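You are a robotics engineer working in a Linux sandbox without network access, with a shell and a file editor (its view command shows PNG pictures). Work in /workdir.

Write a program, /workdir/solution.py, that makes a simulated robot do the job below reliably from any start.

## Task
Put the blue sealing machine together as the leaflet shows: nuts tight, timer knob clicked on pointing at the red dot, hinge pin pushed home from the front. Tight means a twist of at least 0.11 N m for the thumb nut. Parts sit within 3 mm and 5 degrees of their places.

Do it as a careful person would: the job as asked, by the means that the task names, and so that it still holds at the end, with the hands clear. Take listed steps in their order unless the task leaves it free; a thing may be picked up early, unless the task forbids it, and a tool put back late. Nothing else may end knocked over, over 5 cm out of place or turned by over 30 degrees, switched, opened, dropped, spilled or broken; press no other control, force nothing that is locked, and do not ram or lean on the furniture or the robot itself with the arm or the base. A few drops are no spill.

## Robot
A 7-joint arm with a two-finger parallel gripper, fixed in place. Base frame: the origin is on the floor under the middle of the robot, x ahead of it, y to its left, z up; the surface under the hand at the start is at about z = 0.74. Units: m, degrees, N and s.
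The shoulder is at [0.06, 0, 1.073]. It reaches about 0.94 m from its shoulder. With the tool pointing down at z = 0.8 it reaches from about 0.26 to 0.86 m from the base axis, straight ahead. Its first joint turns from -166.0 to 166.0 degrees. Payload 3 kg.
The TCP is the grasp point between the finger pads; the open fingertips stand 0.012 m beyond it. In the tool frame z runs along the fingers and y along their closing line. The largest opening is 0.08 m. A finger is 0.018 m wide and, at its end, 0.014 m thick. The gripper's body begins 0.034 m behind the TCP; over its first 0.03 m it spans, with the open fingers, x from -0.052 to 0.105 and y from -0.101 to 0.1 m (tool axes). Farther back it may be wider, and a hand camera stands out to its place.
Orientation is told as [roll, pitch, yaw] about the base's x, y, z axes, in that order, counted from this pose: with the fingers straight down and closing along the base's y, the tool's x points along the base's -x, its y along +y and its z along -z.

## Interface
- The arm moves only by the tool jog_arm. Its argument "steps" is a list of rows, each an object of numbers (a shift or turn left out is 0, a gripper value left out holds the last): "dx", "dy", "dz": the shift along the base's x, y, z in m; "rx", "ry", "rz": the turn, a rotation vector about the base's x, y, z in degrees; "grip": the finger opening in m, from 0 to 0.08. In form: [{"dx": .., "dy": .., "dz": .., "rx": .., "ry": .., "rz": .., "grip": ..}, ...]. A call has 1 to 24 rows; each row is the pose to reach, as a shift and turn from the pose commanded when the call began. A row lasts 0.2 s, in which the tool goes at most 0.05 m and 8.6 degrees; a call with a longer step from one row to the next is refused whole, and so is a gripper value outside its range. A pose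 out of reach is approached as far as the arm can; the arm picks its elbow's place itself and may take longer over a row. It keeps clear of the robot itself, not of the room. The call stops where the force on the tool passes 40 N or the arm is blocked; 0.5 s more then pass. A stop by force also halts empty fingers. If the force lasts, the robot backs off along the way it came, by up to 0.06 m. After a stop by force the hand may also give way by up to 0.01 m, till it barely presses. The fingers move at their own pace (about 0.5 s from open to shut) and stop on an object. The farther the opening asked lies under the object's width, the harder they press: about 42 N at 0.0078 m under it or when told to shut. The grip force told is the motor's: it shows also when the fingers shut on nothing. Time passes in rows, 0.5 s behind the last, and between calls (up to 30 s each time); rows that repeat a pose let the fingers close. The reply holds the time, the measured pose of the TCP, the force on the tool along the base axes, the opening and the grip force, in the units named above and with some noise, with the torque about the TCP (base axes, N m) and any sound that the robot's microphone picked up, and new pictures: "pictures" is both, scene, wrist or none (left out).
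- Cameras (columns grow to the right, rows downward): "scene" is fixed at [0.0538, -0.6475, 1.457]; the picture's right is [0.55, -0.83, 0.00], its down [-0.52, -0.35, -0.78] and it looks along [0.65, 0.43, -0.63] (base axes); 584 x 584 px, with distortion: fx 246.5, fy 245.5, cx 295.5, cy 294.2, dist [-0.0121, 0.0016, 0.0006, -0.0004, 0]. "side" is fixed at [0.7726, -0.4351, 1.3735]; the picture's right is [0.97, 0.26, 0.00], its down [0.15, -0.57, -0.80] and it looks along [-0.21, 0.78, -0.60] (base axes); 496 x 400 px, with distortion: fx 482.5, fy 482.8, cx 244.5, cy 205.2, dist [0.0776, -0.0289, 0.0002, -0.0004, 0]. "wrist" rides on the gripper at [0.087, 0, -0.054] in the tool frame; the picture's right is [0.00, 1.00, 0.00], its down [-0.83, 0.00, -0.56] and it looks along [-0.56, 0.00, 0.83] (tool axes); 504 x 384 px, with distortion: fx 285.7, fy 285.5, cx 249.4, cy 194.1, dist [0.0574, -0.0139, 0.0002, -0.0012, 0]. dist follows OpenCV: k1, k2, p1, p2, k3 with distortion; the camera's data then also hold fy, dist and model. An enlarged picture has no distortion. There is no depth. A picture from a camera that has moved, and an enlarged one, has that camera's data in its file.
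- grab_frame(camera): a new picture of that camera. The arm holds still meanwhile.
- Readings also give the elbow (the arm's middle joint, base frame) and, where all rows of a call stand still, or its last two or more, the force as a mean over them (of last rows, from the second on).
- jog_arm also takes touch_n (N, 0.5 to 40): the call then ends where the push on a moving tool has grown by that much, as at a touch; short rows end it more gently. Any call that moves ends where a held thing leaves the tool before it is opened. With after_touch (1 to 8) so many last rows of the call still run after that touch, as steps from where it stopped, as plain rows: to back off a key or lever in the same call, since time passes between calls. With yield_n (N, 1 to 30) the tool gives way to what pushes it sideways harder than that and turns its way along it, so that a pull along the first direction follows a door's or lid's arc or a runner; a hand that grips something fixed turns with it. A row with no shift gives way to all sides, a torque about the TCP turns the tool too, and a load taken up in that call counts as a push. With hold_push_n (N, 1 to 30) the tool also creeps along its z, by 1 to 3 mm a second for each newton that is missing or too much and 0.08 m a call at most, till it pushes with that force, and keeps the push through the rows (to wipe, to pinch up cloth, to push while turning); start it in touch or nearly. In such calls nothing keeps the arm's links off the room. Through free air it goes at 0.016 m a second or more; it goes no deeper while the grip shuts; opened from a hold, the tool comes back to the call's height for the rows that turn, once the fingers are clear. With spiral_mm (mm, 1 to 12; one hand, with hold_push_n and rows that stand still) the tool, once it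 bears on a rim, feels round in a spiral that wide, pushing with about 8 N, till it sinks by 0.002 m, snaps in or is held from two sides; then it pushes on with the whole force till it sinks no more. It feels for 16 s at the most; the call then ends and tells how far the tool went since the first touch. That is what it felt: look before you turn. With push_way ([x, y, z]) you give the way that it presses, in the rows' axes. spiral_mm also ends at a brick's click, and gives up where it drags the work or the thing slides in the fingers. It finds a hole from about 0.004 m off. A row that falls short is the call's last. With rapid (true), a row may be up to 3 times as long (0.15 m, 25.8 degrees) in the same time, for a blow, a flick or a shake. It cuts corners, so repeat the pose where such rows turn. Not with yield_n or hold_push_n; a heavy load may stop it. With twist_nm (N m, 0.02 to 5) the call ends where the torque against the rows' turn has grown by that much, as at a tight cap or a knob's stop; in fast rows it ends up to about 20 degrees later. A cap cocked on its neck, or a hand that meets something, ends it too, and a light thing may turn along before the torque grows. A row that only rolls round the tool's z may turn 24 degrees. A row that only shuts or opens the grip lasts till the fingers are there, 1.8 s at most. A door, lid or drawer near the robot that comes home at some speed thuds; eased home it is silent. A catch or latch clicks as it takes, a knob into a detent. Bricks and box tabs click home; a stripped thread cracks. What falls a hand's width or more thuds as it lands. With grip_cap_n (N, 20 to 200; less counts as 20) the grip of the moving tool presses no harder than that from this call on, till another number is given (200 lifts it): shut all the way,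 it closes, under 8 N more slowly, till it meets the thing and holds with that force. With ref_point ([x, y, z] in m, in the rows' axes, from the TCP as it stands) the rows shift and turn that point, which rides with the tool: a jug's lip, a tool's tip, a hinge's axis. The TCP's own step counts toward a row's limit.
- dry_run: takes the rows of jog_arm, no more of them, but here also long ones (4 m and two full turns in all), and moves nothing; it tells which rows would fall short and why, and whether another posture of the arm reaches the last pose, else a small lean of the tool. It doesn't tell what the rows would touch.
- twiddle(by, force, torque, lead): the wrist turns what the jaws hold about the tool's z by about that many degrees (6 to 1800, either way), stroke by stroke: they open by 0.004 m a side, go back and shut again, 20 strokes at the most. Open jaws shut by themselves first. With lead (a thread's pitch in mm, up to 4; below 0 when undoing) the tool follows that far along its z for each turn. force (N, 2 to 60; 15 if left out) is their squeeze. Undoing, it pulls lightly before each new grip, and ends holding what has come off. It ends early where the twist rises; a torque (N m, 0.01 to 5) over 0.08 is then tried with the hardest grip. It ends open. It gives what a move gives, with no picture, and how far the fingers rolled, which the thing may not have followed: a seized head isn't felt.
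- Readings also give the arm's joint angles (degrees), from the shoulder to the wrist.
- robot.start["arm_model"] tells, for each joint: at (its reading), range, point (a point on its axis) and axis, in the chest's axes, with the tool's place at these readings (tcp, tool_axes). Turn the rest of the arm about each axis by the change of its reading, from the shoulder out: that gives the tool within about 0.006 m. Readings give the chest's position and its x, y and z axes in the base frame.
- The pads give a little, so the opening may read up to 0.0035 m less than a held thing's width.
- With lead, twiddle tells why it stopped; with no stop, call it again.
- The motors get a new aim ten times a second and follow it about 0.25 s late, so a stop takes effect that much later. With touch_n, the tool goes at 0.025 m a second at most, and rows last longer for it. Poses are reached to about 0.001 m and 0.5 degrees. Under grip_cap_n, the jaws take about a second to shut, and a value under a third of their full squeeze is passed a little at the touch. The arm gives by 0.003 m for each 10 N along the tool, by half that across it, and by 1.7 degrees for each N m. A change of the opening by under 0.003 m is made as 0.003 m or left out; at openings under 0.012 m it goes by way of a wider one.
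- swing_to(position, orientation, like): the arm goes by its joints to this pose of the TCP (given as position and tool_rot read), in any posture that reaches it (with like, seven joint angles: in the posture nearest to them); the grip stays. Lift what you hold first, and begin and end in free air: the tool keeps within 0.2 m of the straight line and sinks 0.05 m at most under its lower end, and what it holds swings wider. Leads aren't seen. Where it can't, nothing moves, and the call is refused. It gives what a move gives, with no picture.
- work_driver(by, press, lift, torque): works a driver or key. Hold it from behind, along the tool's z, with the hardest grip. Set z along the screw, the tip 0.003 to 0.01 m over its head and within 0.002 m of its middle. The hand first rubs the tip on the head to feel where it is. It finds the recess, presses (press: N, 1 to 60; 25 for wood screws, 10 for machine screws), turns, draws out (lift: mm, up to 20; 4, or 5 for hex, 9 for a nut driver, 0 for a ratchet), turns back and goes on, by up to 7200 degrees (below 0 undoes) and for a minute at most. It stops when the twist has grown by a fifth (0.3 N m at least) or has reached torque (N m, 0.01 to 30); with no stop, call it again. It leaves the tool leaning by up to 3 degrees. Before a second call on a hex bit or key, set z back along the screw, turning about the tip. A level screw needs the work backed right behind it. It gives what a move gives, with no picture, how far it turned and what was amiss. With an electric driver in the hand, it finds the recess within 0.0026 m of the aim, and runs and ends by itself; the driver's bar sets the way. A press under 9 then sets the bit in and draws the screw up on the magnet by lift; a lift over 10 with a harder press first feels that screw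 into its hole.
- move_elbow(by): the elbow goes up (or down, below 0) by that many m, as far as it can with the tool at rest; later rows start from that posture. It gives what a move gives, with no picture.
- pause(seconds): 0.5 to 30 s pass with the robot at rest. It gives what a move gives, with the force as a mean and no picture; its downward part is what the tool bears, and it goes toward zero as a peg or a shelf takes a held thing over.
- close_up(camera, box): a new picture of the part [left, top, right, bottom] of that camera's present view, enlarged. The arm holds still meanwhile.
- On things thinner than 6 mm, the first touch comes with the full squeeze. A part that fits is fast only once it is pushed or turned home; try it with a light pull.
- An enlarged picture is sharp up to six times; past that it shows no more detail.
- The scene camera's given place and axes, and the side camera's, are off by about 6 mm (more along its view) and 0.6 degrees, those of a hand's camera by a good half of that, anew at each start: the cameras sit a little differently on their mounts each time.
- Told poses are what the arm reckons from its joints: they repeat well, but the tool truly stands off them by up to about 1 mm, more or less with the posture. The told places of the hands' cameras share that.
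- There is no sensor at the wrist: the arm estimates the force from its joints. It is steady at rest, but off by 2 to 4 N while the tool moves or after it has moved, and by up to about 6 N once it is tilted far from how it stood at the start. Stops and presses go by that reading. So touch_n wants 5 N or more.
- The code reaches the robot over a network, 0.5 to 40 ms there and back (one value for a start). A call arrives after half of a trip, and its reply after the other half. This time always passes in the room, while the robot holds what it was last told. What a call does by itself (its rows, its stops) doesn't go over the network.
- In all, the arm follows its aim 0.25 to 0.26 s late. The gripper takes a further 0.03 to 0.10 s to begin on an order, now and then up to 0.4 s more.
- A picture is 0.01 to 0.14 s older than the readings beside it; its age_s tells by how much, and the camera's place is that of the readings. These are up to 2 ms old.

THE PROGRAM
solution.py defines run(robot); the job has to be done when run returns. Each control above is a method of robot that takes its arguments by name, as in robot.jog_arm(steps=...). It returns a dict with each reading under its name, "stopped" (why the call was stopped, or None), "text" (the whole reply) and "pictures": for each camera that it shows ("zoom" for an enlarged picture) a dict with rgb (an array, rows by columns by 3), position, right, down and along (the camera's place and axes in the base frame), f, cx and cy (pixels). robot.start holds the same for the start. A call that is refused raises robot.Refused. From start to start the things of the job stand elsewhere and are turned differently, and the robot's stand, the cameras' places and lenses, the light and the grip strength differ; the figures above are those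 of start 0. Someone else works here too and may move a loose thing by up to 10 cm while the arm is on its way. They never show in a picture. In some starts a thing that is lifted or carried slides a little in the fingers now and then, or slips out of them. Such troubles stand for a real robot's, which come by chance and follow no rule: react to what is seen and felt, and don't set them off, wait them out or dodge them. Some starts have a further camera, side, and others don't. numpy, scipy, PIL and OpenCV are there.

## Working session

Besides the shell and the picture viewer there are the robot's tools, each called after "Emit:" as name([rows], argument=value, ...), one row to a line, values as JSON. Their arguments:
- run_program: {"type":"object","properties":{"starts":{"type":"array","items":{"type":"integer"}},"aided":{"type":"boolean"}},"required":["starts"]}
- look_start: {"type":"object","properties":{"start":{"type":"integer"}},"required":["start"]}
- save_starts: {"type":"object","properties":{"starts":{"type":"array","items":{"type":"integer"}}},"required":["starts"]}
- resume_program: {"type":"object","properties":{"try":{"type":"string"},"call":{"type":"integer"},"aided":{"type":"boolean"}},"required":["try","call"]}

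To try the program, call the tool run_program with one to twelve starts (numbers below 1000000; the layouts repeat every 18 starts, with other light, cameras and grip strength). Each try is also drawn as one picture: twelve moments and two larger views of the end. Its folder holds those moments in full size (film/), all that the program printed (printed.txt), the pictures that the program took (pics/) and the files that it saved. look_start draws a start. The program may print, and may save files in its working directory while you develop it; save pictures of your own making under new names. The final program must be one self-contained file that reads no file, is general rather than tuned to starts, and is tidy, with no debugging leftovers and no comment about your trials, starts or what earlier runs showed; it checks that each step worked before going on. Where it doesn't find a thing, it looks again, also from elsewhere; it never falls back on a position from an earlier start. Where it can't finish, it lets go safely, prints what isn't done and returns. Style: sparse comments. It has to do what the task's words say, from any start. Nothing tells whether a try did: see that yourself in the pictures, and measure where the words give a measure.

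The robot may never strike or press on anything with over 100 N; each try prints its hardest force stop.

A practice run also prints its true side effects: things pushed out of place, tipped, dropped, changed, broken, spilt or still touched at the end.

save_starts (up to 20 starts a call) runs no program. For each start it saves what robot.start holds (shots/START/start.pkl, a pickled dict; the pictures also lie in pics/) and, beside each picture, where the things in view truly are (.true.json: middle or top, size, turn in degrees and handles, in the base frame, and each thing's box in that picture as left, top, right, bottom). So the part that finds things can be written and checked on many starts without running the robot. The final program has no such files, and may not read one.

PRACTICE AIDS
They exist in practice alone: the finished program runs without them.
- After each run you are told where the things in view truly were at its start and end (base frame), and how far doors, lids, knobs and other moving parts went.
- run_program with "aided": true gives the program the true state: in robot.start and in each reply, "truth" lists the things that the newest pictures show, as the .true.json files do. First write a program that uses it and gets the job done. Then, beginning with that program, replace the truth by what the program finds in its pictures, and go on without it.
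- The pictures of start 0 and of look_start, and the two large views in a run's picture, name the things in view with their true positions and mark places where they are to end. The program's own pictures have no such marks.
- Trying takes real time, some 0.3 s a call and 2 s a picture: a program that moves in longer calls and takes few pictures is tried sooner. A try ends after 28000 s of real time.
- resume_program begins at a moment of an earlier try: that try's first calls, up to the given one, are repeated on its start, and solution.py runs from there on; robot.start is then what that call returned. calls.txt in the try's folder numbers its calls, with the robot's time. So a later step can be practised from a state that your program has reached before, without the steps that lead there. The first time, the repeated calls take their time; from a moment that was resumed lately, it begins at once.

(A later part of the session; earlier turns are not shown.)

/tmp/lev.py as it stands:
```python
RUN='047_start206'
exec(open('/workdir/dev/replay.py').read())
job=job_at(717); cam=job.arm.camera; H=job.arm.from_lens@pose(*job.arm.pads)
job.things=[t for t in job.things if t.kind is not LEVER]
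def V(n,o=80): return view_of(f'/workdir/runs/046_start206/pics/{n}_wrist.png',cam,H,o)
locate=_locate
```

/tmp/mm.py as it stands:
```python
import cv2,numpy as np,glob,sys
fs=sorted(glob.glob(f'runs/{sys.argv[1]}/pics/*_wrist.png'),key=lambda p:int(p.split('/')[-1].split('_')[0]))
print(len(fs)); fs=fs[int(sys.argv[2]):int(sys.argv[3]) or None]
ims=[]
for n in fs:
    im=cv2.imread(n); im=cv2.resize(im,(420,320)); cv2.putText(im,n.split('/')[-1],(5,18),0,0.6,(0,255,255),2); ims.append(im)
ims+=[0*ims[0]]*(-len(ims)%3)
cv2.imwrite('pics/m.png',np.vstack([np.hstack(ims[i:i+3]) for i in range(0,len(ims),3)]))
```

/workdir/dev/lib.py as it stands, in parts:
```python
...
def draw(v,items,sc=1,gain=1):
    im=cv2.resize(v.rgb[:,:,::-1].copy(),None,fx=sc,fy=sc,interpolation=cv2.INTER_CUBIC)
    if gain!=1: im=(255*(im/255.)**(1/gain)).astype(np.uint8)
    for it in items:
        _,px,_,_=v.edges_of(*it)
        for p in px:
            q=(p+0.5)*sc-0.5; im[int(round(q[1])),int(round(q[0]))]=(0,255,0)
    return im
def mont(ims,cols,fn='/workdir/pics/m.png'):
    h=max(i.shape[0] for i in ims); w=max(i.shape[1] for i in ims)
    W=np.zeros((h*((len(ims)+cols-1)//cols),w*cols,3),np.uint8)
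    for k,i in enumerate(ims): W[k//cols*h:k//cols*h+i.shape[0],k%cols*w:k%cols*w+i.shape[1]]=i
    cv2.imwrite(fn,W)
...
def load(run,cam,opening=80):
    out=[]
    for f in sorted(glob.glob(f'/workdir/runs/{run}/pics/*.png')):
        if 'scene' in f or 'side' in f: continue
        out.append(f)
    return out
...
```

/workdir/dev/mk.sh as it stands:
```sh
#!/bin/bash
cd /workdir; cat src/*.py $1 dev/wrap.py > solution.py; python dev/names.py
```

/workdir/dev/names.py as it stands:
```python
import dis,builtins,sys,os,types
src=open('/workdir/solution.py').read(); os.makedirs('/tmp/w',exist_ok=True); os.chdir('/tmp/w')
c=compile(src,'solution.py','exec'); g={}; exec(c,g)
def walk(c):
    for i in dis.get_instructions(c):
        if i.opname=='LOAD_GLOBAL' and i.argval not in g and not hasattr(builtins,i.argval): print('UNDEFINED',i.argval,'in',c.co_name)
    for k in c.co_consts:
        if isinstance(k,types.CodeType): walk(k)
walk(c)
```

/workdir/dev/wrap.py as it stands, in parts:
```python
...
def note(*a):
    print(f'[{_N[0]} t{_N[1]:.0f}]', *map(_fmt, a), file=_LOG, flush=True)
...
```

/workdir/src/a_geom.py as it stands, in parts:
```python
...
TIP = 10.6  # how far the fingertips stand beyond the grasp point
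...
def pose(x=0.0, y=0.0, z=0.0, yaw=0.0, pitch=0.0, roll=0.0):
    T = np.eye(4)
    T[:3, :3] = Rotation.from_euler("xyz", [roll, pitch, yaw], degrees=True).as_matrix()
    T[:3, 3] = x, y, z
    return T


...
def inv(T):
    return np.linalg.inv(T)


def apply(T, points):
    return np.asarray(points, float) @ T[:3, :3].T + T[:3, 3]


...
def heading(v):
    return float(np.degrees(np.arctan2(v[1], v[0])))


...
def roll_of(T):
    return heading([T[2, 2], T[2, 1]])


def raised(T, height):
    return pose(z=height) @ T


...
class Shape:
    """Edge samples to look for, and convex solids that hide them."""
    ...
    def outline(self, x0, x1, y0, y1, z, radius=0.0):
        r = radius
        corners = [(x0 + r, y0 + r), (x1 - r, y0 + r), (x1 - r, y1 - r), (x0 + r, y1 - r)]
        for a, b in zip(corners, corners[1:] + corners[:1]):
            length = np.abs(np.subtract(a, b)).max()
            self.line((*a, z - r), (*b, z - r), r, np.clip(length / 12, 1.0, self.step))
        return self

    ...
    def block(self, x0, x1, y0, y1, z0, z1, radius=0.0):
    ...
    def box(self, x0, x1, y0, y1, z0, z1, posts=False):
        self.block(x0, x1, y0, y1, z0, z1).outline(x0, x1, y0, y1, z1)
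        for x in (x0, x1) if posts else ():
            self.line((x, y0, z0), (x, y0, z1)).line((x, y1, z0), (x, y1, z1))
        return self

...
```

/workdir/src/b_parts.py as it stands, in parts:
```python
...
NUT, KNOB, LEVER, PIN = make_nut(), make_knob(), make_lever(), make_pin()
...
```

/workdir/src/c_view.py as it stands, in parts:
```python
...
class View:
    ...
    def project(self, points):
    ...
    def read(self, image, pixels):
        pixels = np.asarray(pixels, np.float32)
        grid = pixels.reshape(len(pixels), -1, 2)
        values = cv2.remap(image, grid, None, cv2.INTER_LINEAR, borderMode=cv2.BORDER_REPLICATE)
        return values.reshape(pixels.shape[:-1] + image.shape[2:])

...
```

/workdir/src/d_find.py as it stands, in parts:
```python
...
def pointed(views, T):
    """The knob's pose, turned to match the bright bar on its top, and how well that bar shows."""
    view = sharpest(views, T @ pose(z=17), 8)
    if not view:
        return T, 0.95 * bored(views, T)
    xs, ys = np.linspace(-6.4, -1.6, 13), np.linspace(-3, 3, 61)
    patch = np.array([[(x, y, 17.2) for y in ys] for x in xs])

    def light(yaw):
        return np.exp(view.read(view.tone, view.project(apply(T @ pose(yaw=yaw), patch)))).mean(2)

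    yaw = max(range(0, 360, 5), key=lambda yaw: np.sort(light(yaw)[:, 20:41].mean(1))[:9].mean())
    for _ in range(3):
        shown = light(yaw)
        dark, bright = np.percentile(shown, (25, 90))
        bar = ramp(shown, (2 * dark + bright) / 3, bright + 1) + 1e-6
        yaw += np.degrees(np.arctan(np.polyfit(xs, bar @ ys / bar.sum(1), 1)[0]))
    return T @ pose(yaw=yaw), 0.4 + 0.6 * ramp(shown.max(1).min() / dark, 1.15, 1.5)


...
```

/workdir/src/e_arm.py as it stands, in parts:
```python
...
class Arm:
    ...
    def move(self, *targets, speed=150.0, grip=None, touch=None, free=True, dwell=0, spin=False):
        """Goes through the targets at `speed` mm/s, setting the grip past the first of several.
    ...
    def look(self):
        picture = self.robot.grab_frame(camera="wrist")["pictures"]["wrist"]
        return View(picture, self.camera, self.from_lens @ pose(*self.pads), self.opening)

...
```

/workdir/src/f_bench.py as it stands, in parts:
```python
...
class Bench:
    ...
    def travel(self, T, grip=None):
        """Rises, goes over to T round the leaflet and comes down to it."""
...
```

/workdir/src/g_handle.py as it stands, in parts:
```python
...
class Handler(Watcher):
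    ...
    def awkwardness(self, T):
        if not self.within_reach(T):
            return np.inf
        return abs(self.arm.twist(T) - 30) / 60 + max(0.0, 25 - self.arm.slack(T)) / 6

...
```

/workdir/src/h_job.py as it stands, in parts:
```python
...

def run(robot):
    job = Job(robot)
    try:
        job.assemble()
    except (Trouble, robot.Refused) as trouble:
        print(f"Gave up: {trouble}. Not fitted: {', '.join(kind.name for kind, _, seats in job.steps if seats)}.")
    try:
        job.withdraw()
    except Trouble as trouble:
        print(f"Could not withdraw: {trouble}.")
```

```bash
cd /workdir; grep "roll\|FOUND" runs/050_start206/log.txt | head -34; python /tmp/mm.py 050_start206 2 17
```

```text
[748 t930] FOUND <577.1 407.5 751.3|r179.0 p-0.4 y-102.6> [547.7  275.93 752.41] [0.34, 0.27, 0.19, 0.24, 0.13, 0.42, 0.08, 0.18, 0.24, 0.02, 0.19, 0.04]
[751 t945] roll grip 27.50 <134.4 0.5 -12.0|r178.8 p-0.3 y-180.0>
[754 t951] roll down <0.3 -1.2 1.5|r0.0 p-0.1 y-0.0> [-0.4  2.8  0. ]
[755 t952] roll 31 <0.3 -0.5 -0.1|r-0.0 p-0.0 y0.0> [0.1 1.  1.2] 31.70
[757 t953] roll 36 <-0.2 -0.6 0.3|r0.0 p-0.1 y-0.0> [2.1 1.4 0. ] 35.70
[758 t954] roll 42 <1.1 -0.7 0.1|r0.0 p-0.1 y-0.0> [0.1 1.3 1.2] 39.80
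[760 t955] roll 50 <0.5 -0.4 0.4|r0.0 p-0.1 y-0.0> [2.3 1.2 3. ] 42.90
[762 t956] roll 60 <0.4 -0.4 -0.6|r0.0 p-0.1 y-0.0> [ 0.2  2.3 -0.2] 42.90
[764 t957] roll 70 <0.7 -0.6 -0.2|r0.0 p-0.1 y-0.0> [0.7 1.7 0.1] 42.90
[765 t958] roll 80 <0.2 -0.6 0.3|r0.0 p-0.1 y-0.0> [-0.2  2.2  0.3] 42.90
[771 t967] FOUND <578.1 420.8 751.5|r179.7 p-0.2 y-102.4> [549.16 289.15 752.26] [0.29, 0.26, 0.18, 0.33, 0.11, 0.47, 0.05, 0.05, 0.24, 0.03, 0.0, 0.06]
[774 t980] roll grip 27.50 <134.8 -0.2 -12.8|r179.7 p-0.2 y179.9>
[777 t985] roll down <0.0 -0.9 0.7|r0.1 p-0.2 y-0.1> [-0.6  1.3 -0.5]
[778 t986] roll 31 <-0.1 -0.3 0.0|r0.1 p-0.2 y-0.1> [ 1.4  1.3 -0.2] 31.70
[780 t988] roll 36 <0.3 -0.4 -0.3|r0.1 p-0.1 y-0.2> [2.  2.1 0.5] 35.50
[781 t988] roll 42 <0.6 0.1 -0.1|r0.1 p-0.2 y-0.1> [3.  1.1 2.1] 39.70
[783 t989] roll 50 <0.4 -0.2 0.0|r0.1 p-0.2 y-0.1> [1.5 0.4 1.1] 42.70
[785 t990] roll 60 <0.1 -0.2 -0.3|r0.0 p-0.1 y-0.2> [-1.4  1.9  1.1] 42.70
[787 t991] roll 70 <0.2 0.1 0.3|r0.0 p-0.1 y-0.2> [0.7 0.  1.3] 42.70
[788 t992] roll 80 <0.6 -0.4 0.4|r0.1 p-0.1 y-0.2> [0.7 0.8 0. ] 42.70
[794 t1002] FOUND <575.4 420.2 751.7|r-179.1 p-0.2 y-102.7> [545.81 288.69 752.47] [0.27, 0.26, 0.14, 0.3, 0.03, 0.41, 0.27, 0.0, 0.19, 0.04, 0.17, 0.05]
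[797 t1015] roll grip 27.50 <134.3 -0.2 -12.2|r-179.3 p-0.2 y179.9>
[800 t1020] roll down <0.7 -0.2 1.1|r-0.2 p-0.2 y-0.1> [-1.1  0.1 -1.1]
[801 t1021] roll 31 <0.5 -0.9 0.1|r-0.2 p-0.2 y-0.1> [0.3 1.3 2.1] 31.70
[803 t1022] roll 36 <0.3 -0.7 0.4|r-0.2 p-0.2 y-0.1> [-1.2  0.5  0.9] 35.50
[804 t1023] roll 42 <1.1 0.7 0.3|r-0.2 p-0.2 y-0.1> [0.6 1.2 0.5] 39.70
[806 t1024] roll 50 <0.4 -0.4 0.2|r-0.1 p0.1 y-0.1> [1.6 0.  2.5] 42.70
[808 t1025] roll 60 <0.0 -0.3 -0.1|r-0.1 p0.1 y0.0> [1.7 0.7 2.8] 42.60
[810 t1026] roll 70 <0.8 -0.1 0.0|r-0.1 p0.0 y-0.0> [0.  1.  0.8] 42.60
[811 t1027] roll 80 <0.5 -0.2 0.2|r-0.1 p0.1 y0.0> [0.5 1.7 0.5] 42.60
24
```

View /workdir/pics/m.png

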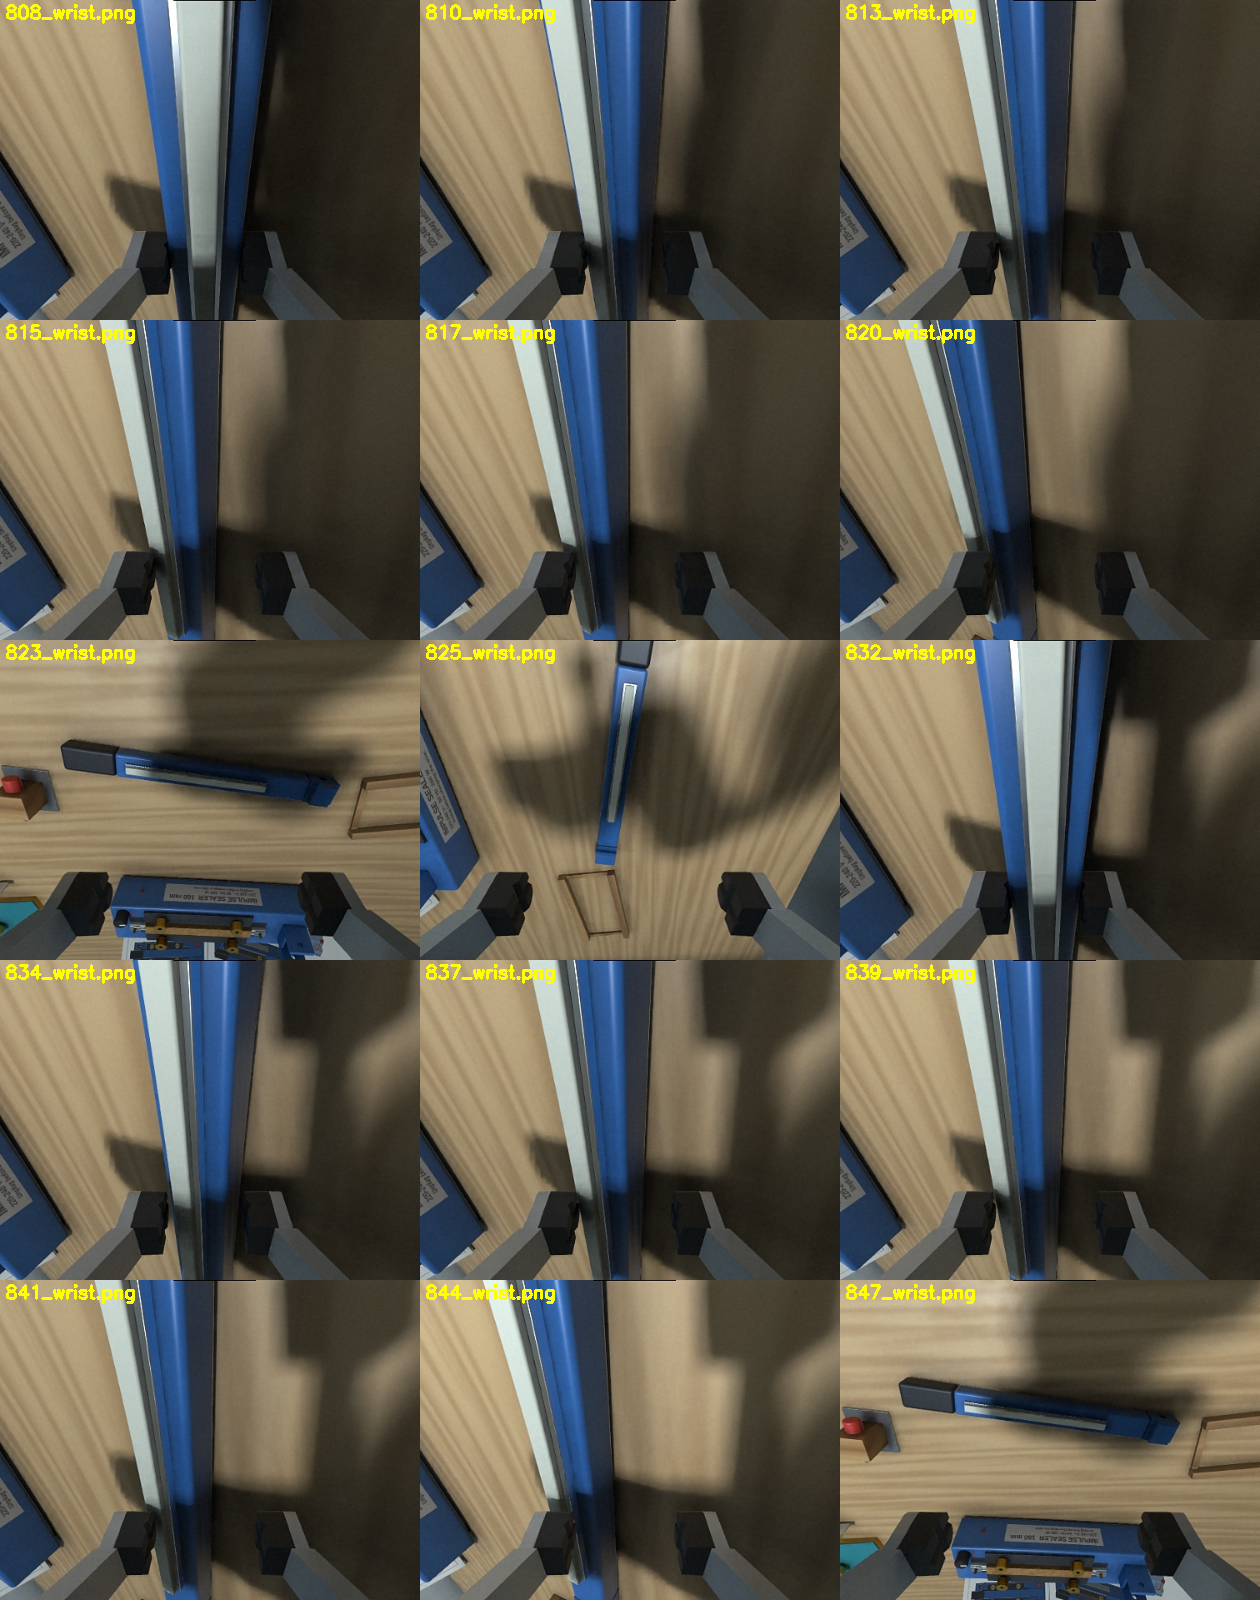

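Emit:
resume_program(try="046_start206", call=726)

```text
start 206: the program ran to its end; ended at 994 s after 69 calls; force stops 0; side effects: none; picture: runs/051_start206/film.png
truly, at the start (base frame, m): sealer base middle [0.799, 0.281, 0.788], turned -97.0 degrees; insulating bar middle [0.609, 0.618, 0.754], turned 4.0 degrees; heating wire middle [0.615, 0.527, 0.753], turned 4.0 degrees; wire cover middle [0.612, 0.572, 0.756], turned 4.0 degrees; clamp plate middle [0.606, 0.661, 0.753], turned 4.0 degrees; clamp plate middle [0.618, 0.487, 0.753], turned 4.0 degrees; pressing arm middle [0.637, 0.286, 0.755], turned -70.0 degrees; hinge pin middle [0.564, 0.074, 0.767], turned -101.0 degrees; thumb nut middle [0.665, 0.098, 0.747], turned 92.0 degrees; thumb nut middle [0.682, -0.025, 0.747], turned 137.0 degrees; thumb nut middle [0.723, 0.076, 0.747], turned 102.0 degrees; thumb nut middle [0.626, 0.106, 0.747], turned 103.0 degrees; timer knob middle [0.822, 0.041, 0.748], turned -9.0 degrees
truly, at the end (base frame, m): sealer base middle [0.793, 0.281, 0.788], turned -98.0 degrees; insulating bar middle [0.79, 0.261, 0.8], turned 82.0 degrees; heating wire middle [0.79, 0.262, 0.804], turned 82.0 degrees; wire cover middle [0.79, 0.262, 0.802], turned 82.0 degrees; clamp plate middle [0.765, 0.264, 0.801], turned 82.0 degrees; clamp plate middle [0.815, 0.257, 0.801], turned 82.0 degrees; pressing arm middle [0.542, 0.29, 0.754], turned -100.0 degrees; hinge pin middle [0.564, 0.074, 0.767], turned -101.0 degrees; thumb nut middle [0.773, 0.319, 0.81], turned 55.0 degrees; thumb nut middle [0.823, 0.312, 0.81], turned 148.0 degrees; thumb nut middle [0.758, 0.21, 0.81], turned 72.0 degrees; thumb nut middle [0.808, 0.203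, 0.81], turned 75.0 degrees; timer knob middle [0.746, 0.155, 0.807], turned -96.0 degrees; pin block middle [0.564, 0.073, 0.761], turned -101.0 degrees; parts rest middle [0.612, 0.573, 0.746], turned -86.0 degrees; tartlet insert middle [0.575, -0.116, 0.751], turned -91.0 degrees
<588.6 403.8 755.5|r-90.3 p-0.0 y-102.6> [558.95 272.29 755.57] 0.78942156
<575.3 420.0 755.4|r-90.2 p-0.1 y-101.5> [548.18 288.   755.72] 0.83035946
<570.8 420.9 755.5|r-90.2 p-0.1 y-100.7> [545.39 288.47 755.81] 0.81982243
```

```bash
cd /workdir; grep "roll\|FOUND" runs/051_start206/log.txt | head -24; python /tmp/mm.py 051_start206 2 11
```

```text
[748 t896] FOUND <588.6 403.8 755.5|r-90.3 p-0.0 y-102.6> [558.95 272.29 755.57] [0.4, 0.29, 0.34, 0.44, 0.79, 0.33, 0.3, 0.24, 0.23, 0.08, 0.0, 0.34]
[751 t910] roll grip 25.00 <135.2 -3.8 -15.6|r-90.6 p-0.0 y-179.7>
[754 t915] roll down <0.4 -1.0 1.6|r-0.2 p0.0 y0.1> [-0.5  1.7 -0.8]
[755 t916] roll 31 <-0.5 0.1 0.2|r-0.2 p0.0 y0.1> [-1.3  2.5  0.6] 28.80
[757 t917] roll 36 <0.0 -0.4 0.1|r-0.2 p0.0 y0.1> [-0.3  0.1  0.8] 32.80
[758 t918] roll 42 <0.1 -0.4 0.4|r-0.2 p0.0 y0.1> [0.9 2.4 0.8] 36.80
[760 t919] roll 50 <-0.4 0.1 -0.6|r-0.2 p0.0 y0.1> [-0.8  1.5  2. ] 39.80
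[762 t920] roll 60 <-0.3 0.1 -0.2|r-0.2 p0.0 y0.1> [-0.5  0.4  2.5] 39.80
[764 t921] roll 70 <0.5 -0.1 -0.1|r-0.2 p0.1 y0.1> [0.1 0.1 2.5] 39.80
[765 t922] roll 80 <0.1 0.2 0.2|r-0.2 p0.0 y0.1> [ 0.3 -0.7  0.7] 39.80
[771 t932] FOUND <575.3 420.0 755.4|r-90.2 p-0.1 y-101.5> [548.18 288.   755.72] [0.41, 0.28, 0.39, 0.47, 0.83, 0.32, 0.35, 0.31, 0.35, 0.12, 0.0, 0.32]
[774 t945] roll grip 25.00 <135.0 -4.6 -15.5|r-90.5 p-0.1 y180.0>
[777 t950] roll down <0.2 -1.4 1.6|r0.0 p0.2 y0.1> [0.1 1.9 0.2]
[778 t951] roll 31 <0.0 -0.7 0.3|r0.0 p0.2 y0.1> [-0.3  0.6  1.4] 28.80
[780 t952] roll 36 <0.1 -0.4 0.2|r0.0 p0.2 y0.1> [0.8 1.9 0.6] 32.80
[781 t953] roll 42 <0.1 -0.6 0.1|r0.0 p0.2 y0.1> [0.  1.5 0.4] 36.80
[783 t954] roll 50 <0.4 -0.2 -0.2|r0.0 p0.2 y0.1> [1.1 2.  0.3] 39.80
[785 t955] roll 60 <0.2 -0.2 -0.0|r0.0 p0.1 y0.1> [0.7 0.4 1.3] 39.80
[787 t956] roll 70 <0.4 -0.5 -0.3|r0.0 p0.2 y0.1> [0.2 0.6 1.3] 39.80
[788 t957] roll 80 <-0.2 -0.5 -0.3|r0.0 p0.1 y0.1> [0.3 0.4 1.5] 39.80
[794 t967] FOUND <570.8 420.9 755.5|r-90.2 p-0.1 y-100.7> [545.39 288.47 755.81] [0.41, 0.32, 0.28, 0.14, 0.82, 0.3, 0.25, 0.25, 0.2, 0.09, 0.0, 0.29]
[797 t981] roll grip 24.80 <134.7 -4.9 -14.6|r-89.9 p-0.2 y-179.9>
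[800 t986] roll down <-0.4 -1.2 1.2|r0.2 p0.1 y0.2> [-0.1  1.2 -1.3]
[801 t987] roll 31 <0.2 -0.8 0.5|r0.0 p-0.3 y-0.0> [0.6 1.  0.8] 29.00
24
```

View /workdir/pics/m.png

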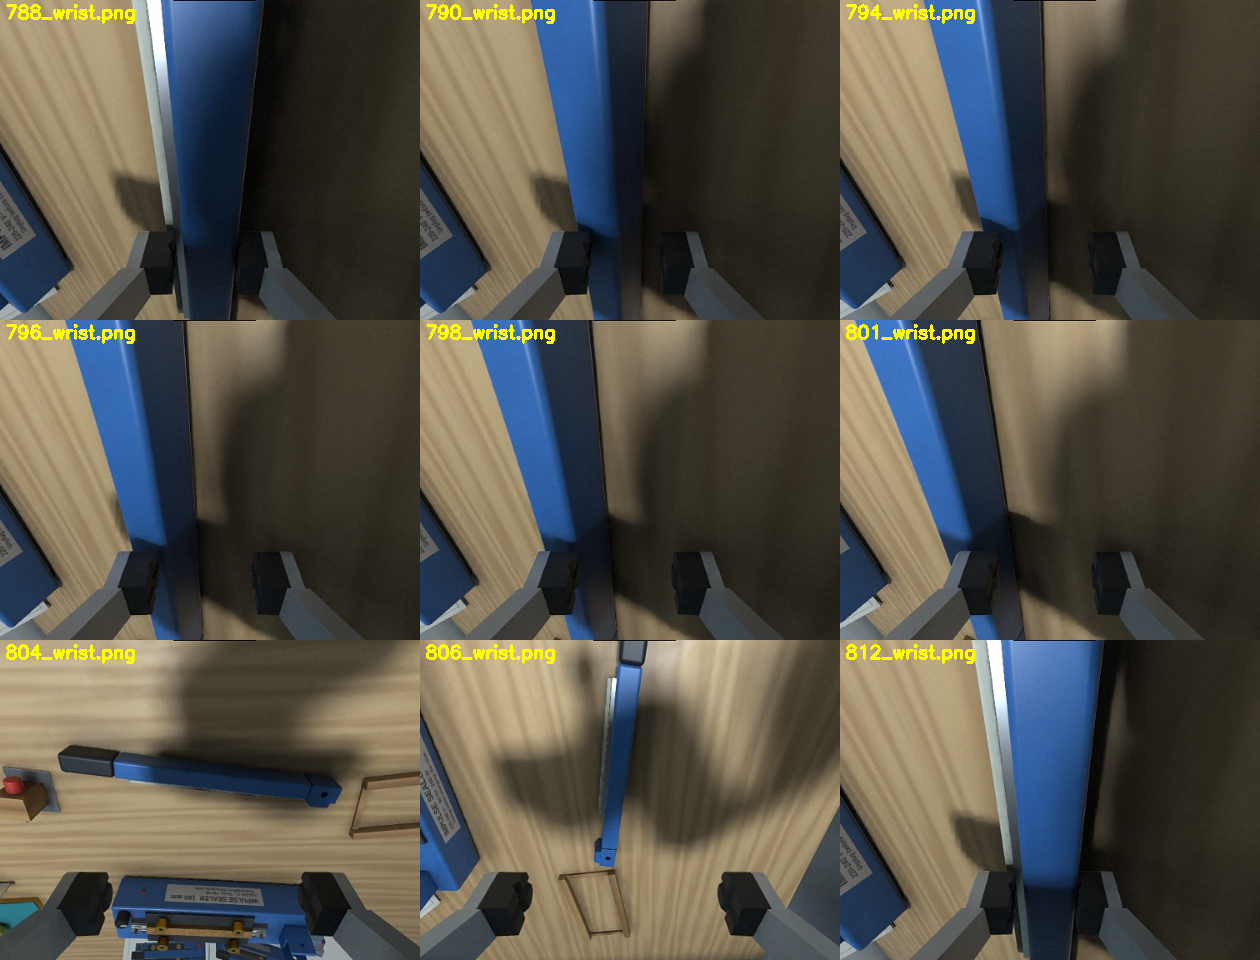

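```bash
cd /workdir; cat > /tmp/t.py <<'P'
exec(open('/tmp/lev.py').read())
out=pickle.load(open('/tmp/levposes.pkl','rb'))
def shape(p):
    s=Shape(4).box(p[0],p[1],-p[2],p[2],p[3],-10).outline(p[0],p[1],-p[2],p[2],p[3]).block(p[0],p[1],-p[4],p[4],p[5],p[3]).outline(p[0],p[1],-p[4],p[4],p[5])
    return s
def foot(p): return Shape(4).box(p[6],p[7],-p[8],p[8],p[9],-10.5,posts=True).outline(p[6],p[7],-p[8],p[8],p[9])
p=[65,225,7,-14.5,5,-19.5,-10,10,14,-20]
body=copy(LEVER.shape); body.solids=[s for k,s in enumerate(body.solids) if k!=1]
S=[(V(884),out[0]),(V(882),out[0]),(V(888,44),out[0]),(V(783),out[1]),(V(785),out[1]),(V(787,44),out[1])]
ims=[]
for v,T in S:
    sc=4
    im=draw(v,[(shape(p),T,[(body,T)]),(foot(p),T,[(body,T)])],sc,1.5)
    for c in ((0,0,-12),(65,0,-15)):
        q=(v.project(apply(T,c))*sc).astype(int); q=np.clip(q,150,np.array(im.shape[1::-1])-150); ims.append(im[q[1]-150:q[1]+150,q[0]-150:q[0]+150])
mont(ims,4)
P
python /tmp/t.py
```

```text
(no output)
```

View /workdir/pics/m.png

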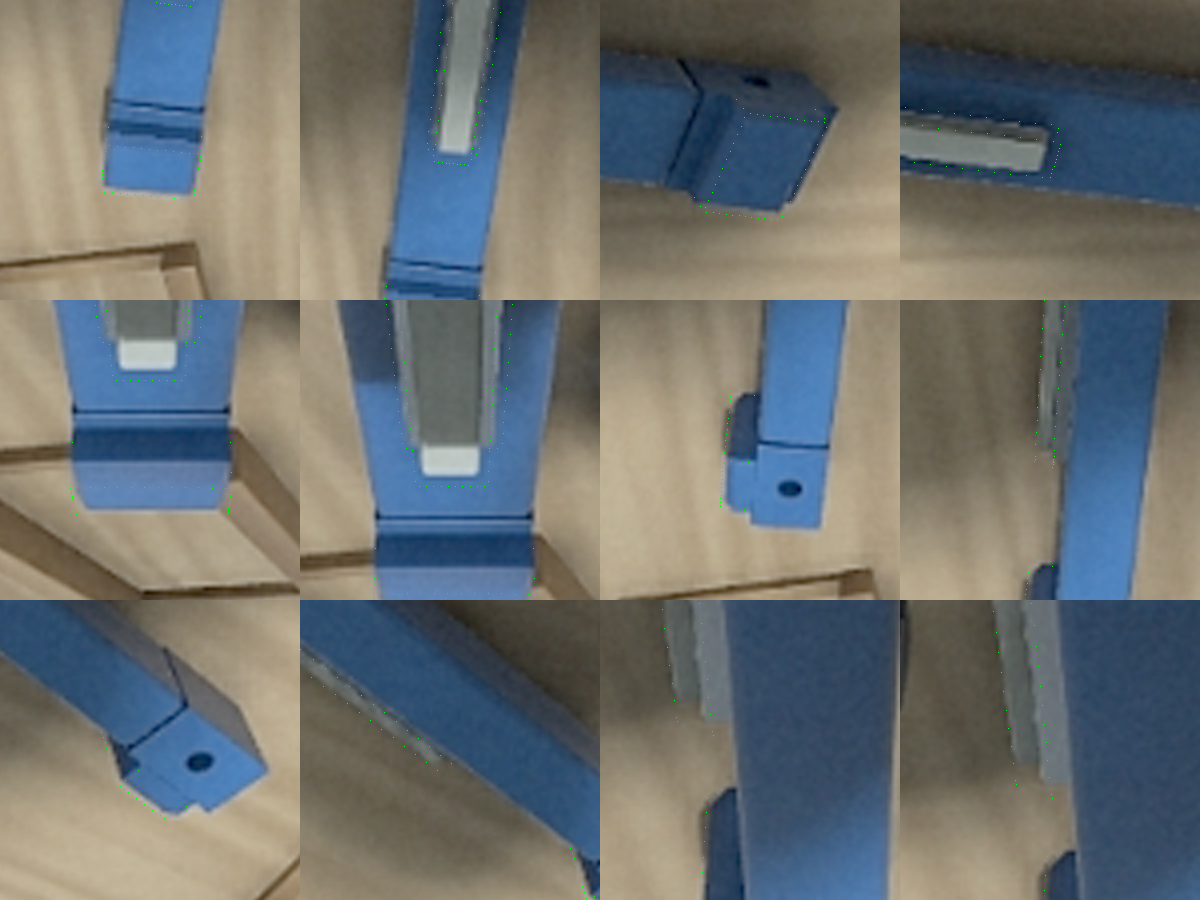

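```bash
cd /workdir; sed -i 's/s=-np.sign(F\[:3,1\]@t.pose\[:3,2\]) if side/s=np.sign(F[0,1]) if side/; s/G=F@pose(0,4.7\*s\*side/G=F@pose(0,3*s*side/; s/for _ in range(3):/for _ in range(2):/' /tmp/exp.py; dev/mk.sh /tmp/exp.py
```

```text
(no output)
```

Emit:
resume_program(try="046_start206", call=726)

```text
start 206: the program ran to its end; ended at 957 s after 46 calls; force stops 0; side effects: none; picture: runs/052_start206/film.png
truly, at the start (base frame, m): sealer base middle [0.799, 0.281, 0.788], turned -97.0 degrees; insulating bar middle [0.609, 0.618, 0.754], turned 4.0 degrees; heating wire middle [0.615, 0.527, 0.753], turned 4.0 degrees; wire cover middle [0.612, 0.572, 0.756], turned 4.0 degrees; clamp plate middle [0.606, 0.661, 0.753], turned 4.0 degrees; clamp plate middle [0.618, 0.487, 0.753], turned 4.0 degrees; pressing arm middle [0.637, 0.286, 0.755], turned -70.0 degrees; hinge pin middle [0.564, 0.074, 0.767], turned -101.0 degrees; thumb nut middle [0.665, 0.098, 0.747], turned 92.0 degrees; thumb nut middle [0.682, -0.025, 0.747], turned 137.0 degrees; thumb nut middle [0.723, 0.076, 0.747], turned 102.0 degrees; thumb nut middle [0.626, 0.106, 0.747], turned 103.0 degrees; timer knob middle [0.822, 0.041, 0.748], turned -9.0 degrees
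truly, at the end (base frame, m): sealer base middle [0.793, 0.281, 0.788], turned -98.0 degrees; insulating bar middle [0.79, 0.261, 0.8], turned 82.0 degrees; heating wire middle [0.79, 0.262, 0.804], turned 82.0 degrees; wire cover middle [0.79, 0.262, 0.802], turned 82.0 degrees; clamp plate middle [0.765, 0.264, 0.801], turned 82.0 degrees; clamp plate middle [0.815, 0.257, 0.801], turned 82.0 degrees; pressing arm middle [0.511, 0.287, 0.755], turned -100.0 degrees; hinge pin middle [0.564, 0.074, 0.767], turned -101.0 degrees; thumb nut middle [0.773, 0.319, 0.81], turned 55.0 degrees; thumb nut middle [0.823, 0.312, 0.81], turned 148.0 degrees; thumb nut middle [0.758, 0.21, 0.81], turned 72.0 degrees; thumb nut middle [0.808, 0.203, 0.81], turned 75.0 degrees; timer knob middle [0.746, 0.155, 0.807], turned -96.0 degrees; pin block middle [0.564, 0.073, 0.761], turned -101.0 degrees; parts rest middle [0.612, 0.573, 0.746], turned -86.0 degrees; tartlet insert middle [0.575, -0.116, 0.751], turned -91.0 degrees
<588.6 403.8 755.6|r-90.4 p-0.0 y-102.6> [558.97 272.32 755.63] 0.81363314
<514.3 424.5 755.4|r-89.8 p-0.0 y-96.5> [498.9  290.58 755.4 ] 0.77724856
```

```bash
cd /workdir; grep "roll\|FOUND" runs/052_start206/log.txt | head -24; python /tmp/mm.py 052_start206 2 11
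```

```text
[748 t896] FOUND <588.6 403.8 755.6|r-90.4 p-0.0 y-102.6> [558.97 272.32 755.63] [0.41, 0.29, 0.34, 0.53, 0.81, 0.34, 0.39, 0.27, 0.2, 0.1, 0.0, 0.36]
[751 t909] roll grip 29.00 <135.2 2.9 -8.5|r-90.3 p-0.0 y-180.0>
[754 t914] roll down <0.3 0.4 1.6|r-0.2 p-0.0 y-0.0> [-0.6  2.2 -1.4]
[755 t915] roll 31 <-0.2 0.6 0.2|r0.4 p-0.1 y0.0> [-2.7  2.1  1.6] 33.30
[757 t917] roll 36 <-0.0 0.1 0.0|r0.4 p-0.1 y0.0> [-1.3  2.9  0.6] 37.10
[758 t918] roll 42 <-0.2 -0.3 -0.1|r0.1 p-0.0 y-0.0> [-2.3  3.8 -0.5] 41.30
[760 t919] roll 50 <-0.6 -0.3 -0.0|r0.1 p-0.0 y-0.0> [-1.7  2.8  0.6] 44.50
[762 t920] roll 60 <-0.4 -0.3 0.5|r0.1 p-0.0 y-0.0> [-1.1  1.5  1.8] 44.30
[764 t920] roll 70 <-0.7 -0.1 0.2|r0.1 p-0.0 y-0.0> [-0.5  2.   0.1] 44.30
[765 t921] roll 80 <-0.3 -0.3 -0.4|r0.1 p-0.0 y-0.0> [-2.   0.3  1.8] 44.30
[771 t931] FOUND <514.3 424.5 755.4|r-89.8 p-0.0 y-96.5> [498.9  290.58 755.4 ] [0.38, 0.31, 0.33, 0.47, 0.78, 0.36, 0.37, 0.32, 0.36, 0.1, 0.0, 0.35]
[774 t944] roll grip 29.10 <134.8 2.9 -8.8|r-89.8 p-0.1 y179.9>
[777 t949] roll down <0.8 0.8 1.5|r-0.2 p-0.2 y0.1> [-0.9  2.  -0.2]
[778 t950] roll 31 <0.1 0.1 4.4|r-0.1 p-0.3 y0.1> [-1.6  1.7  1.3] 30.70
[780 t951] roll 36 <0.0 -0.1 -0.7|r0.1 p-0.1 y0.1> [-2.   0.7  1.3] 37.30
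[781 t952] roll 42 <0.1 0.1 0.1|r0.0 p-0.1 y0.1> [-1.5  0.7  1.1] 41.30
[783 t953] roll 50 <-0.0 -0.3 -0.2|r0.1 p-0.1 y0.1> [-0.4  2.  -0.3] 44.30
[785 t954] roll 60 <0.4 0.5 0.3|r0.1 p-0.1 y0.1> [-2.1  2.7  2.8] 44.50
[787 t955] roll 70 <-0.2 0.0 0.1|r0.1 p0.0 y0.1> [-0.6  0.9  0.7] 44.30
[788 t956] roll 80 <0.2 0.4 0.6|r0.2 p-0.1 y0.1> [-3.7  2.2  3.3] 44.60
16
```

View /workdir/pics/m.png

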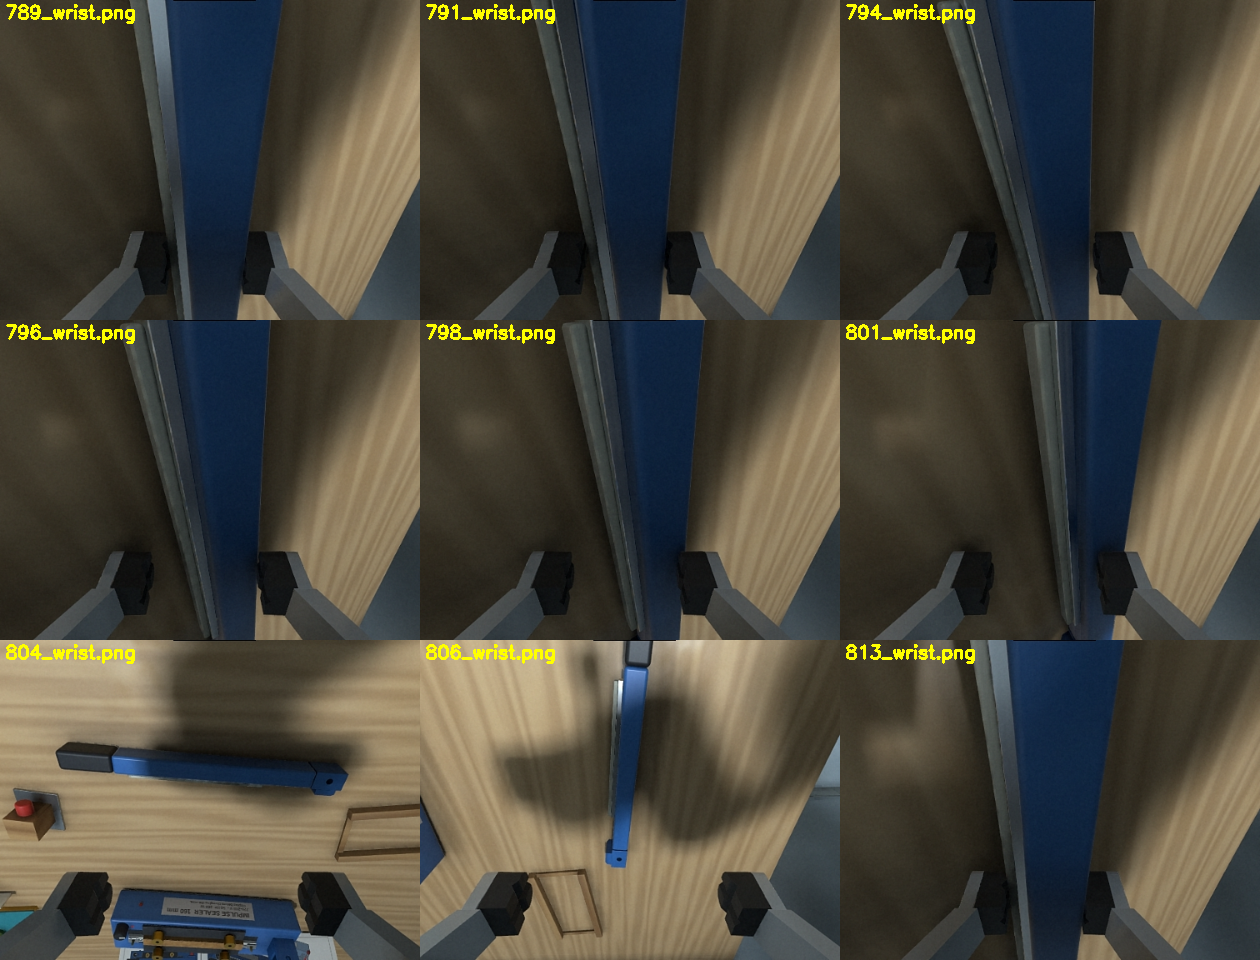

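```bash
cd /workdir; python - <<'P'
s=open('/tmp/exp.py').read()
a=s.index("def roll(j"); b=s.index("def run(robot)")
s=s[:a]+'''def roll(j,t,way):
    a=j.arm; side=abs(roll_of(t.pose))<135
    F=pose(*apply(t.pose,[170 if side else 137,0,0])[:2],j.table,heading(t.pose[:3,0]))
    F=min((F,F@pose(yaw=180)),key=lambda T:j.awkwardness(raised(T,30)))
    s=np.sign(F[0,1])
    ahead,c=(14.8,(0,s*1.2,18.5)) if side else (14.2,(0,-s*5,20.5))
    def at(phi): return F@pose(0,s*ahead)@pose(*apply(pose(roll=-s*phi),c),roll=-s*(8+phi*0.28))@pose(0,-s*30,TIP)
    j.travel(raised(at(0),25),grip=60); a.look(); a.move(raised(at(0),3),speed=30,touch=7,free=False)
    for phi in (0,10,20,30,40,50,60):
        T=raised(at(phi),-2 if phi<45 else 0); hit=a.move(T,speed=10,touch=12,free=False); note('roll',phi,hit,inv(T)@a.hand,a.force); a.look()
    a.move(pose(*15*s*F[:3,1])@raised(a.goal,10),speed=30,free=False); a.look()
    a.move(raised(a.goal,40),speed=60)
    return F[:3,3]
'''+s[b:]
open('/tmp/exp.py','w').write(s)
P
dev/mk.sh /tmp/exp.py
```

```text
(no output)
```

Emit:
resume_program(try="046_start206", call=726)

```text
start 206: the program ran to its end; ended at 946 s after 48 calls; force stops 0; side effects: none; picture: runs/053_start206/film.png
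truly, at the start (base frame, m): sealer base middle [0.799, 0.281, 0.788], turned -97.0 degrees; insulating bar middle [0.609, 0.618, 0.754], turned 4.0 degrees; heating wire middle [0.615, 0.527, 0.753], turned 4.0 degrees; wire cover middle [0.612, 0.572, 0.756], turned 4.0 degrees; clamp plate middle [0.606, 0.661, 0.753], turned 4.0 degrees; clamp plate middle [0.618, 0.487, 0.753], turned 4.0 degrees; pressing arm middle [0.637, 0.286, 0.755], turned -70.0 degrees; hinge pin middle [0.564, 0.074, 0.767], turned -101.0 degrees; thumb nut middle [0.665, 0.098, 0.747], turned 92.0 degrees; thumb nut middle [0.682, -0.025, 0.747], turned 137.0 degrees; thumb nut middle [0.723, 0.076, 0.747], turned 102.0 degrees; thumb nut middle [0.626, 0.106, 0.747], turned 103.0 degrees; timer knob middle [0.822, 0.041, 0.748], turned -9.0 degrees
truly, at the end (base frame, m): sealer base middle [0.793, 0.281, 0.788], turned -98.0 degrees; insulating bar middle [0.79, 0.261, 0.8], turned 82.0 degrees; heating wire middle [0.79, 0.262, 0.804], turned 82.0 degrees; wire cover middle [0.79, 0.262, 0.802], turned 82.0 degrees; clamp plate middle [0.765, 0.264, 0.801], turned 82.0 degrees; clamp plate middle [0.815, 0.257, 0.801], turned 82.0 degrees; pressing arm middle [0.55, 0.276, 0.754], turned -105.0 degrees; hinge pin middle [0.564, 0.074, 0.767], turned -101.0 degrees; thumb nut middle [0.773, 0.319, 0.81], turned 55.0 degrees; thumb nut middle [0.823, 0.312, 0.81], turned 148.0 degrees; thumb nut middle [0.758, 0.21, 0.81], turned 72.0 degrees; thumb nut middle [0.808, 0.203, 0.81], turned 75.0 degrees; timer knob middle [0.746, 0.155, 0.807], turned -96.0 degrees; pin block middle [0.564, 0.073, 0.761], turned -101.0 degrees; parts rest middle [0.612, 0.573, 0.746], turned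 -86.0 degrees; tartlet insert middle [0.575, -0.116, 0.751], turned -91.0 degrees
<588.6 403.8 755.6|r-90.4 p-0.0 y-102.6> [558.97 272.32 755.63] 0.81363314
<585.7 405.6 754.9|r-90.4 p-0.2 y-103.7> [553.47 274.74 755.43] 0.8678868
```

```bash
cd /workdir; grep "roll\|FOUND" runs/053_start206/log.txt | head -24; python /tmp/mm.py 053_start206 3 12
```

```text
[748 t896] FOUND <588.6 403.8 755.6|r-90.4 p-0.0 y-102.6> [558.97 272.32 755.63] [0.41, 0.29, 0.34, 0.53, 0.81, 0.34, 0.39, 0.27, 0.2, 0.1, 0.0, 0.36]
[752 t908] roll 0 False <-0.7 -0.7 2.1|r-0.2 p-0.1 y-0.1> [-1.4  0.   4.5]
[754 t909] roll 10 False <0.1 -0.2 1.7|r-0.3 p-0.3 y-0.0> [0.4 2.5 3.7]
[756 t910] roll 20 False <-0.3 -0.3 1.3|r-0.1 p-0.3 y-0.0> [-1.7  1.6  3.8]
[758 t911] roll 30 False <-0.5 0.4 0.0|r0.1 p-0.3 y-0.1> [-0.1  1.3  2.1]
[760 t912] roll 40 False <0.0 0.4 -0.5|r0.2 p-0.4 y-0.1> [-0.9  2.3  1.1]
[762 t913] roll 50 False <-0.7 0.1 0.6|r-0.0 p-0.3 y0.0> [-1.3  1.4  1.1]
[764 t914] roll 60 False <-0.4 0.1 0.5|r-0.1 p-0.4 y0.1> [-0.7  2.3  1.6]
[772 t925] FOUND <585.7 405.6 754.9|r-90.4 p-0.2 y-103.7> [553.47 274.74 755.43] [0.45, 0.26, 0.33, 0.55, 0.87, 0.22, 0.53, 0.39, 0.25, 0.05, 0.0, 0.41]
[776 t938] roll 0 False <0.2 -0.2 3.6|r-0.4 p-0.2 y-0.1> [-1.9  1.4  8.5]
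[778 t939] roll 10 False <0.1 -1.3 3.2|r-0.3 p-0.3 y0.1> [ 0.1 -0.3  6.9]
[780 t940] roll 20 False <0.5 -0.5 3.0|r-0.4 p-0.0 y-0.1> [1.1 3.7 3.2]
[782 t941] roll 30 False <0.5 0.5 0.2|r-0.1 p-0.1 y-0.1> [-0.6  1.1  1.4]
[784 t942] roll 40 False <0.1 0.5 -0.1|r0.1 p0.1 y-0.2> [-1.8  1.6  0.2]
[786 t943] roll 50 False <-0.2 0.1 -0.1|r0.2 p0.0 y-0.2> [-0.6  2.5  0.3]
[788 t944] roll 60 False <-0.2 -0.2 -0.2|r-0.1 p0.1 y-0.1> [-0.9  2.1  1.7]
22
```

View /workdir/pics/m.png

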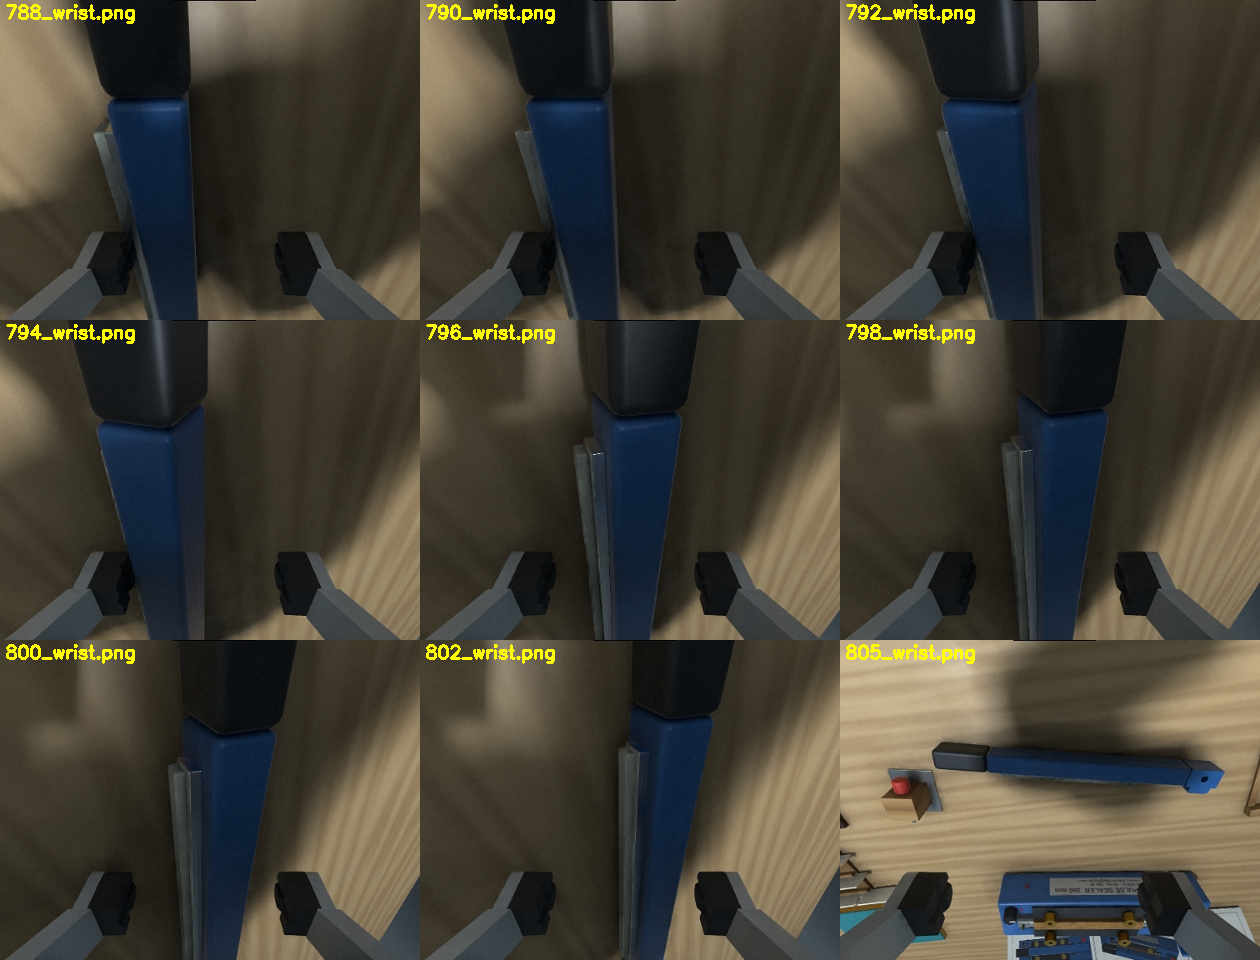

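```bash
cd /workdir; sed -i 's/roll=-s\*(8+phi\*0.28))@pose(0,-s\*30,TIP)/roll=-s*min(8+phi*0.8,36))@pose(0,-s*40,TIP)/; s/25),grip=60)/25),grip=80)/; s/speed=10,touch=12/speed=20,touch=12/; s/for _ in range(2):/for _ in range(2):/' /tmp/exp.py; dev/mk.sh /tmp/exp.py
```

```text
(no output)
```

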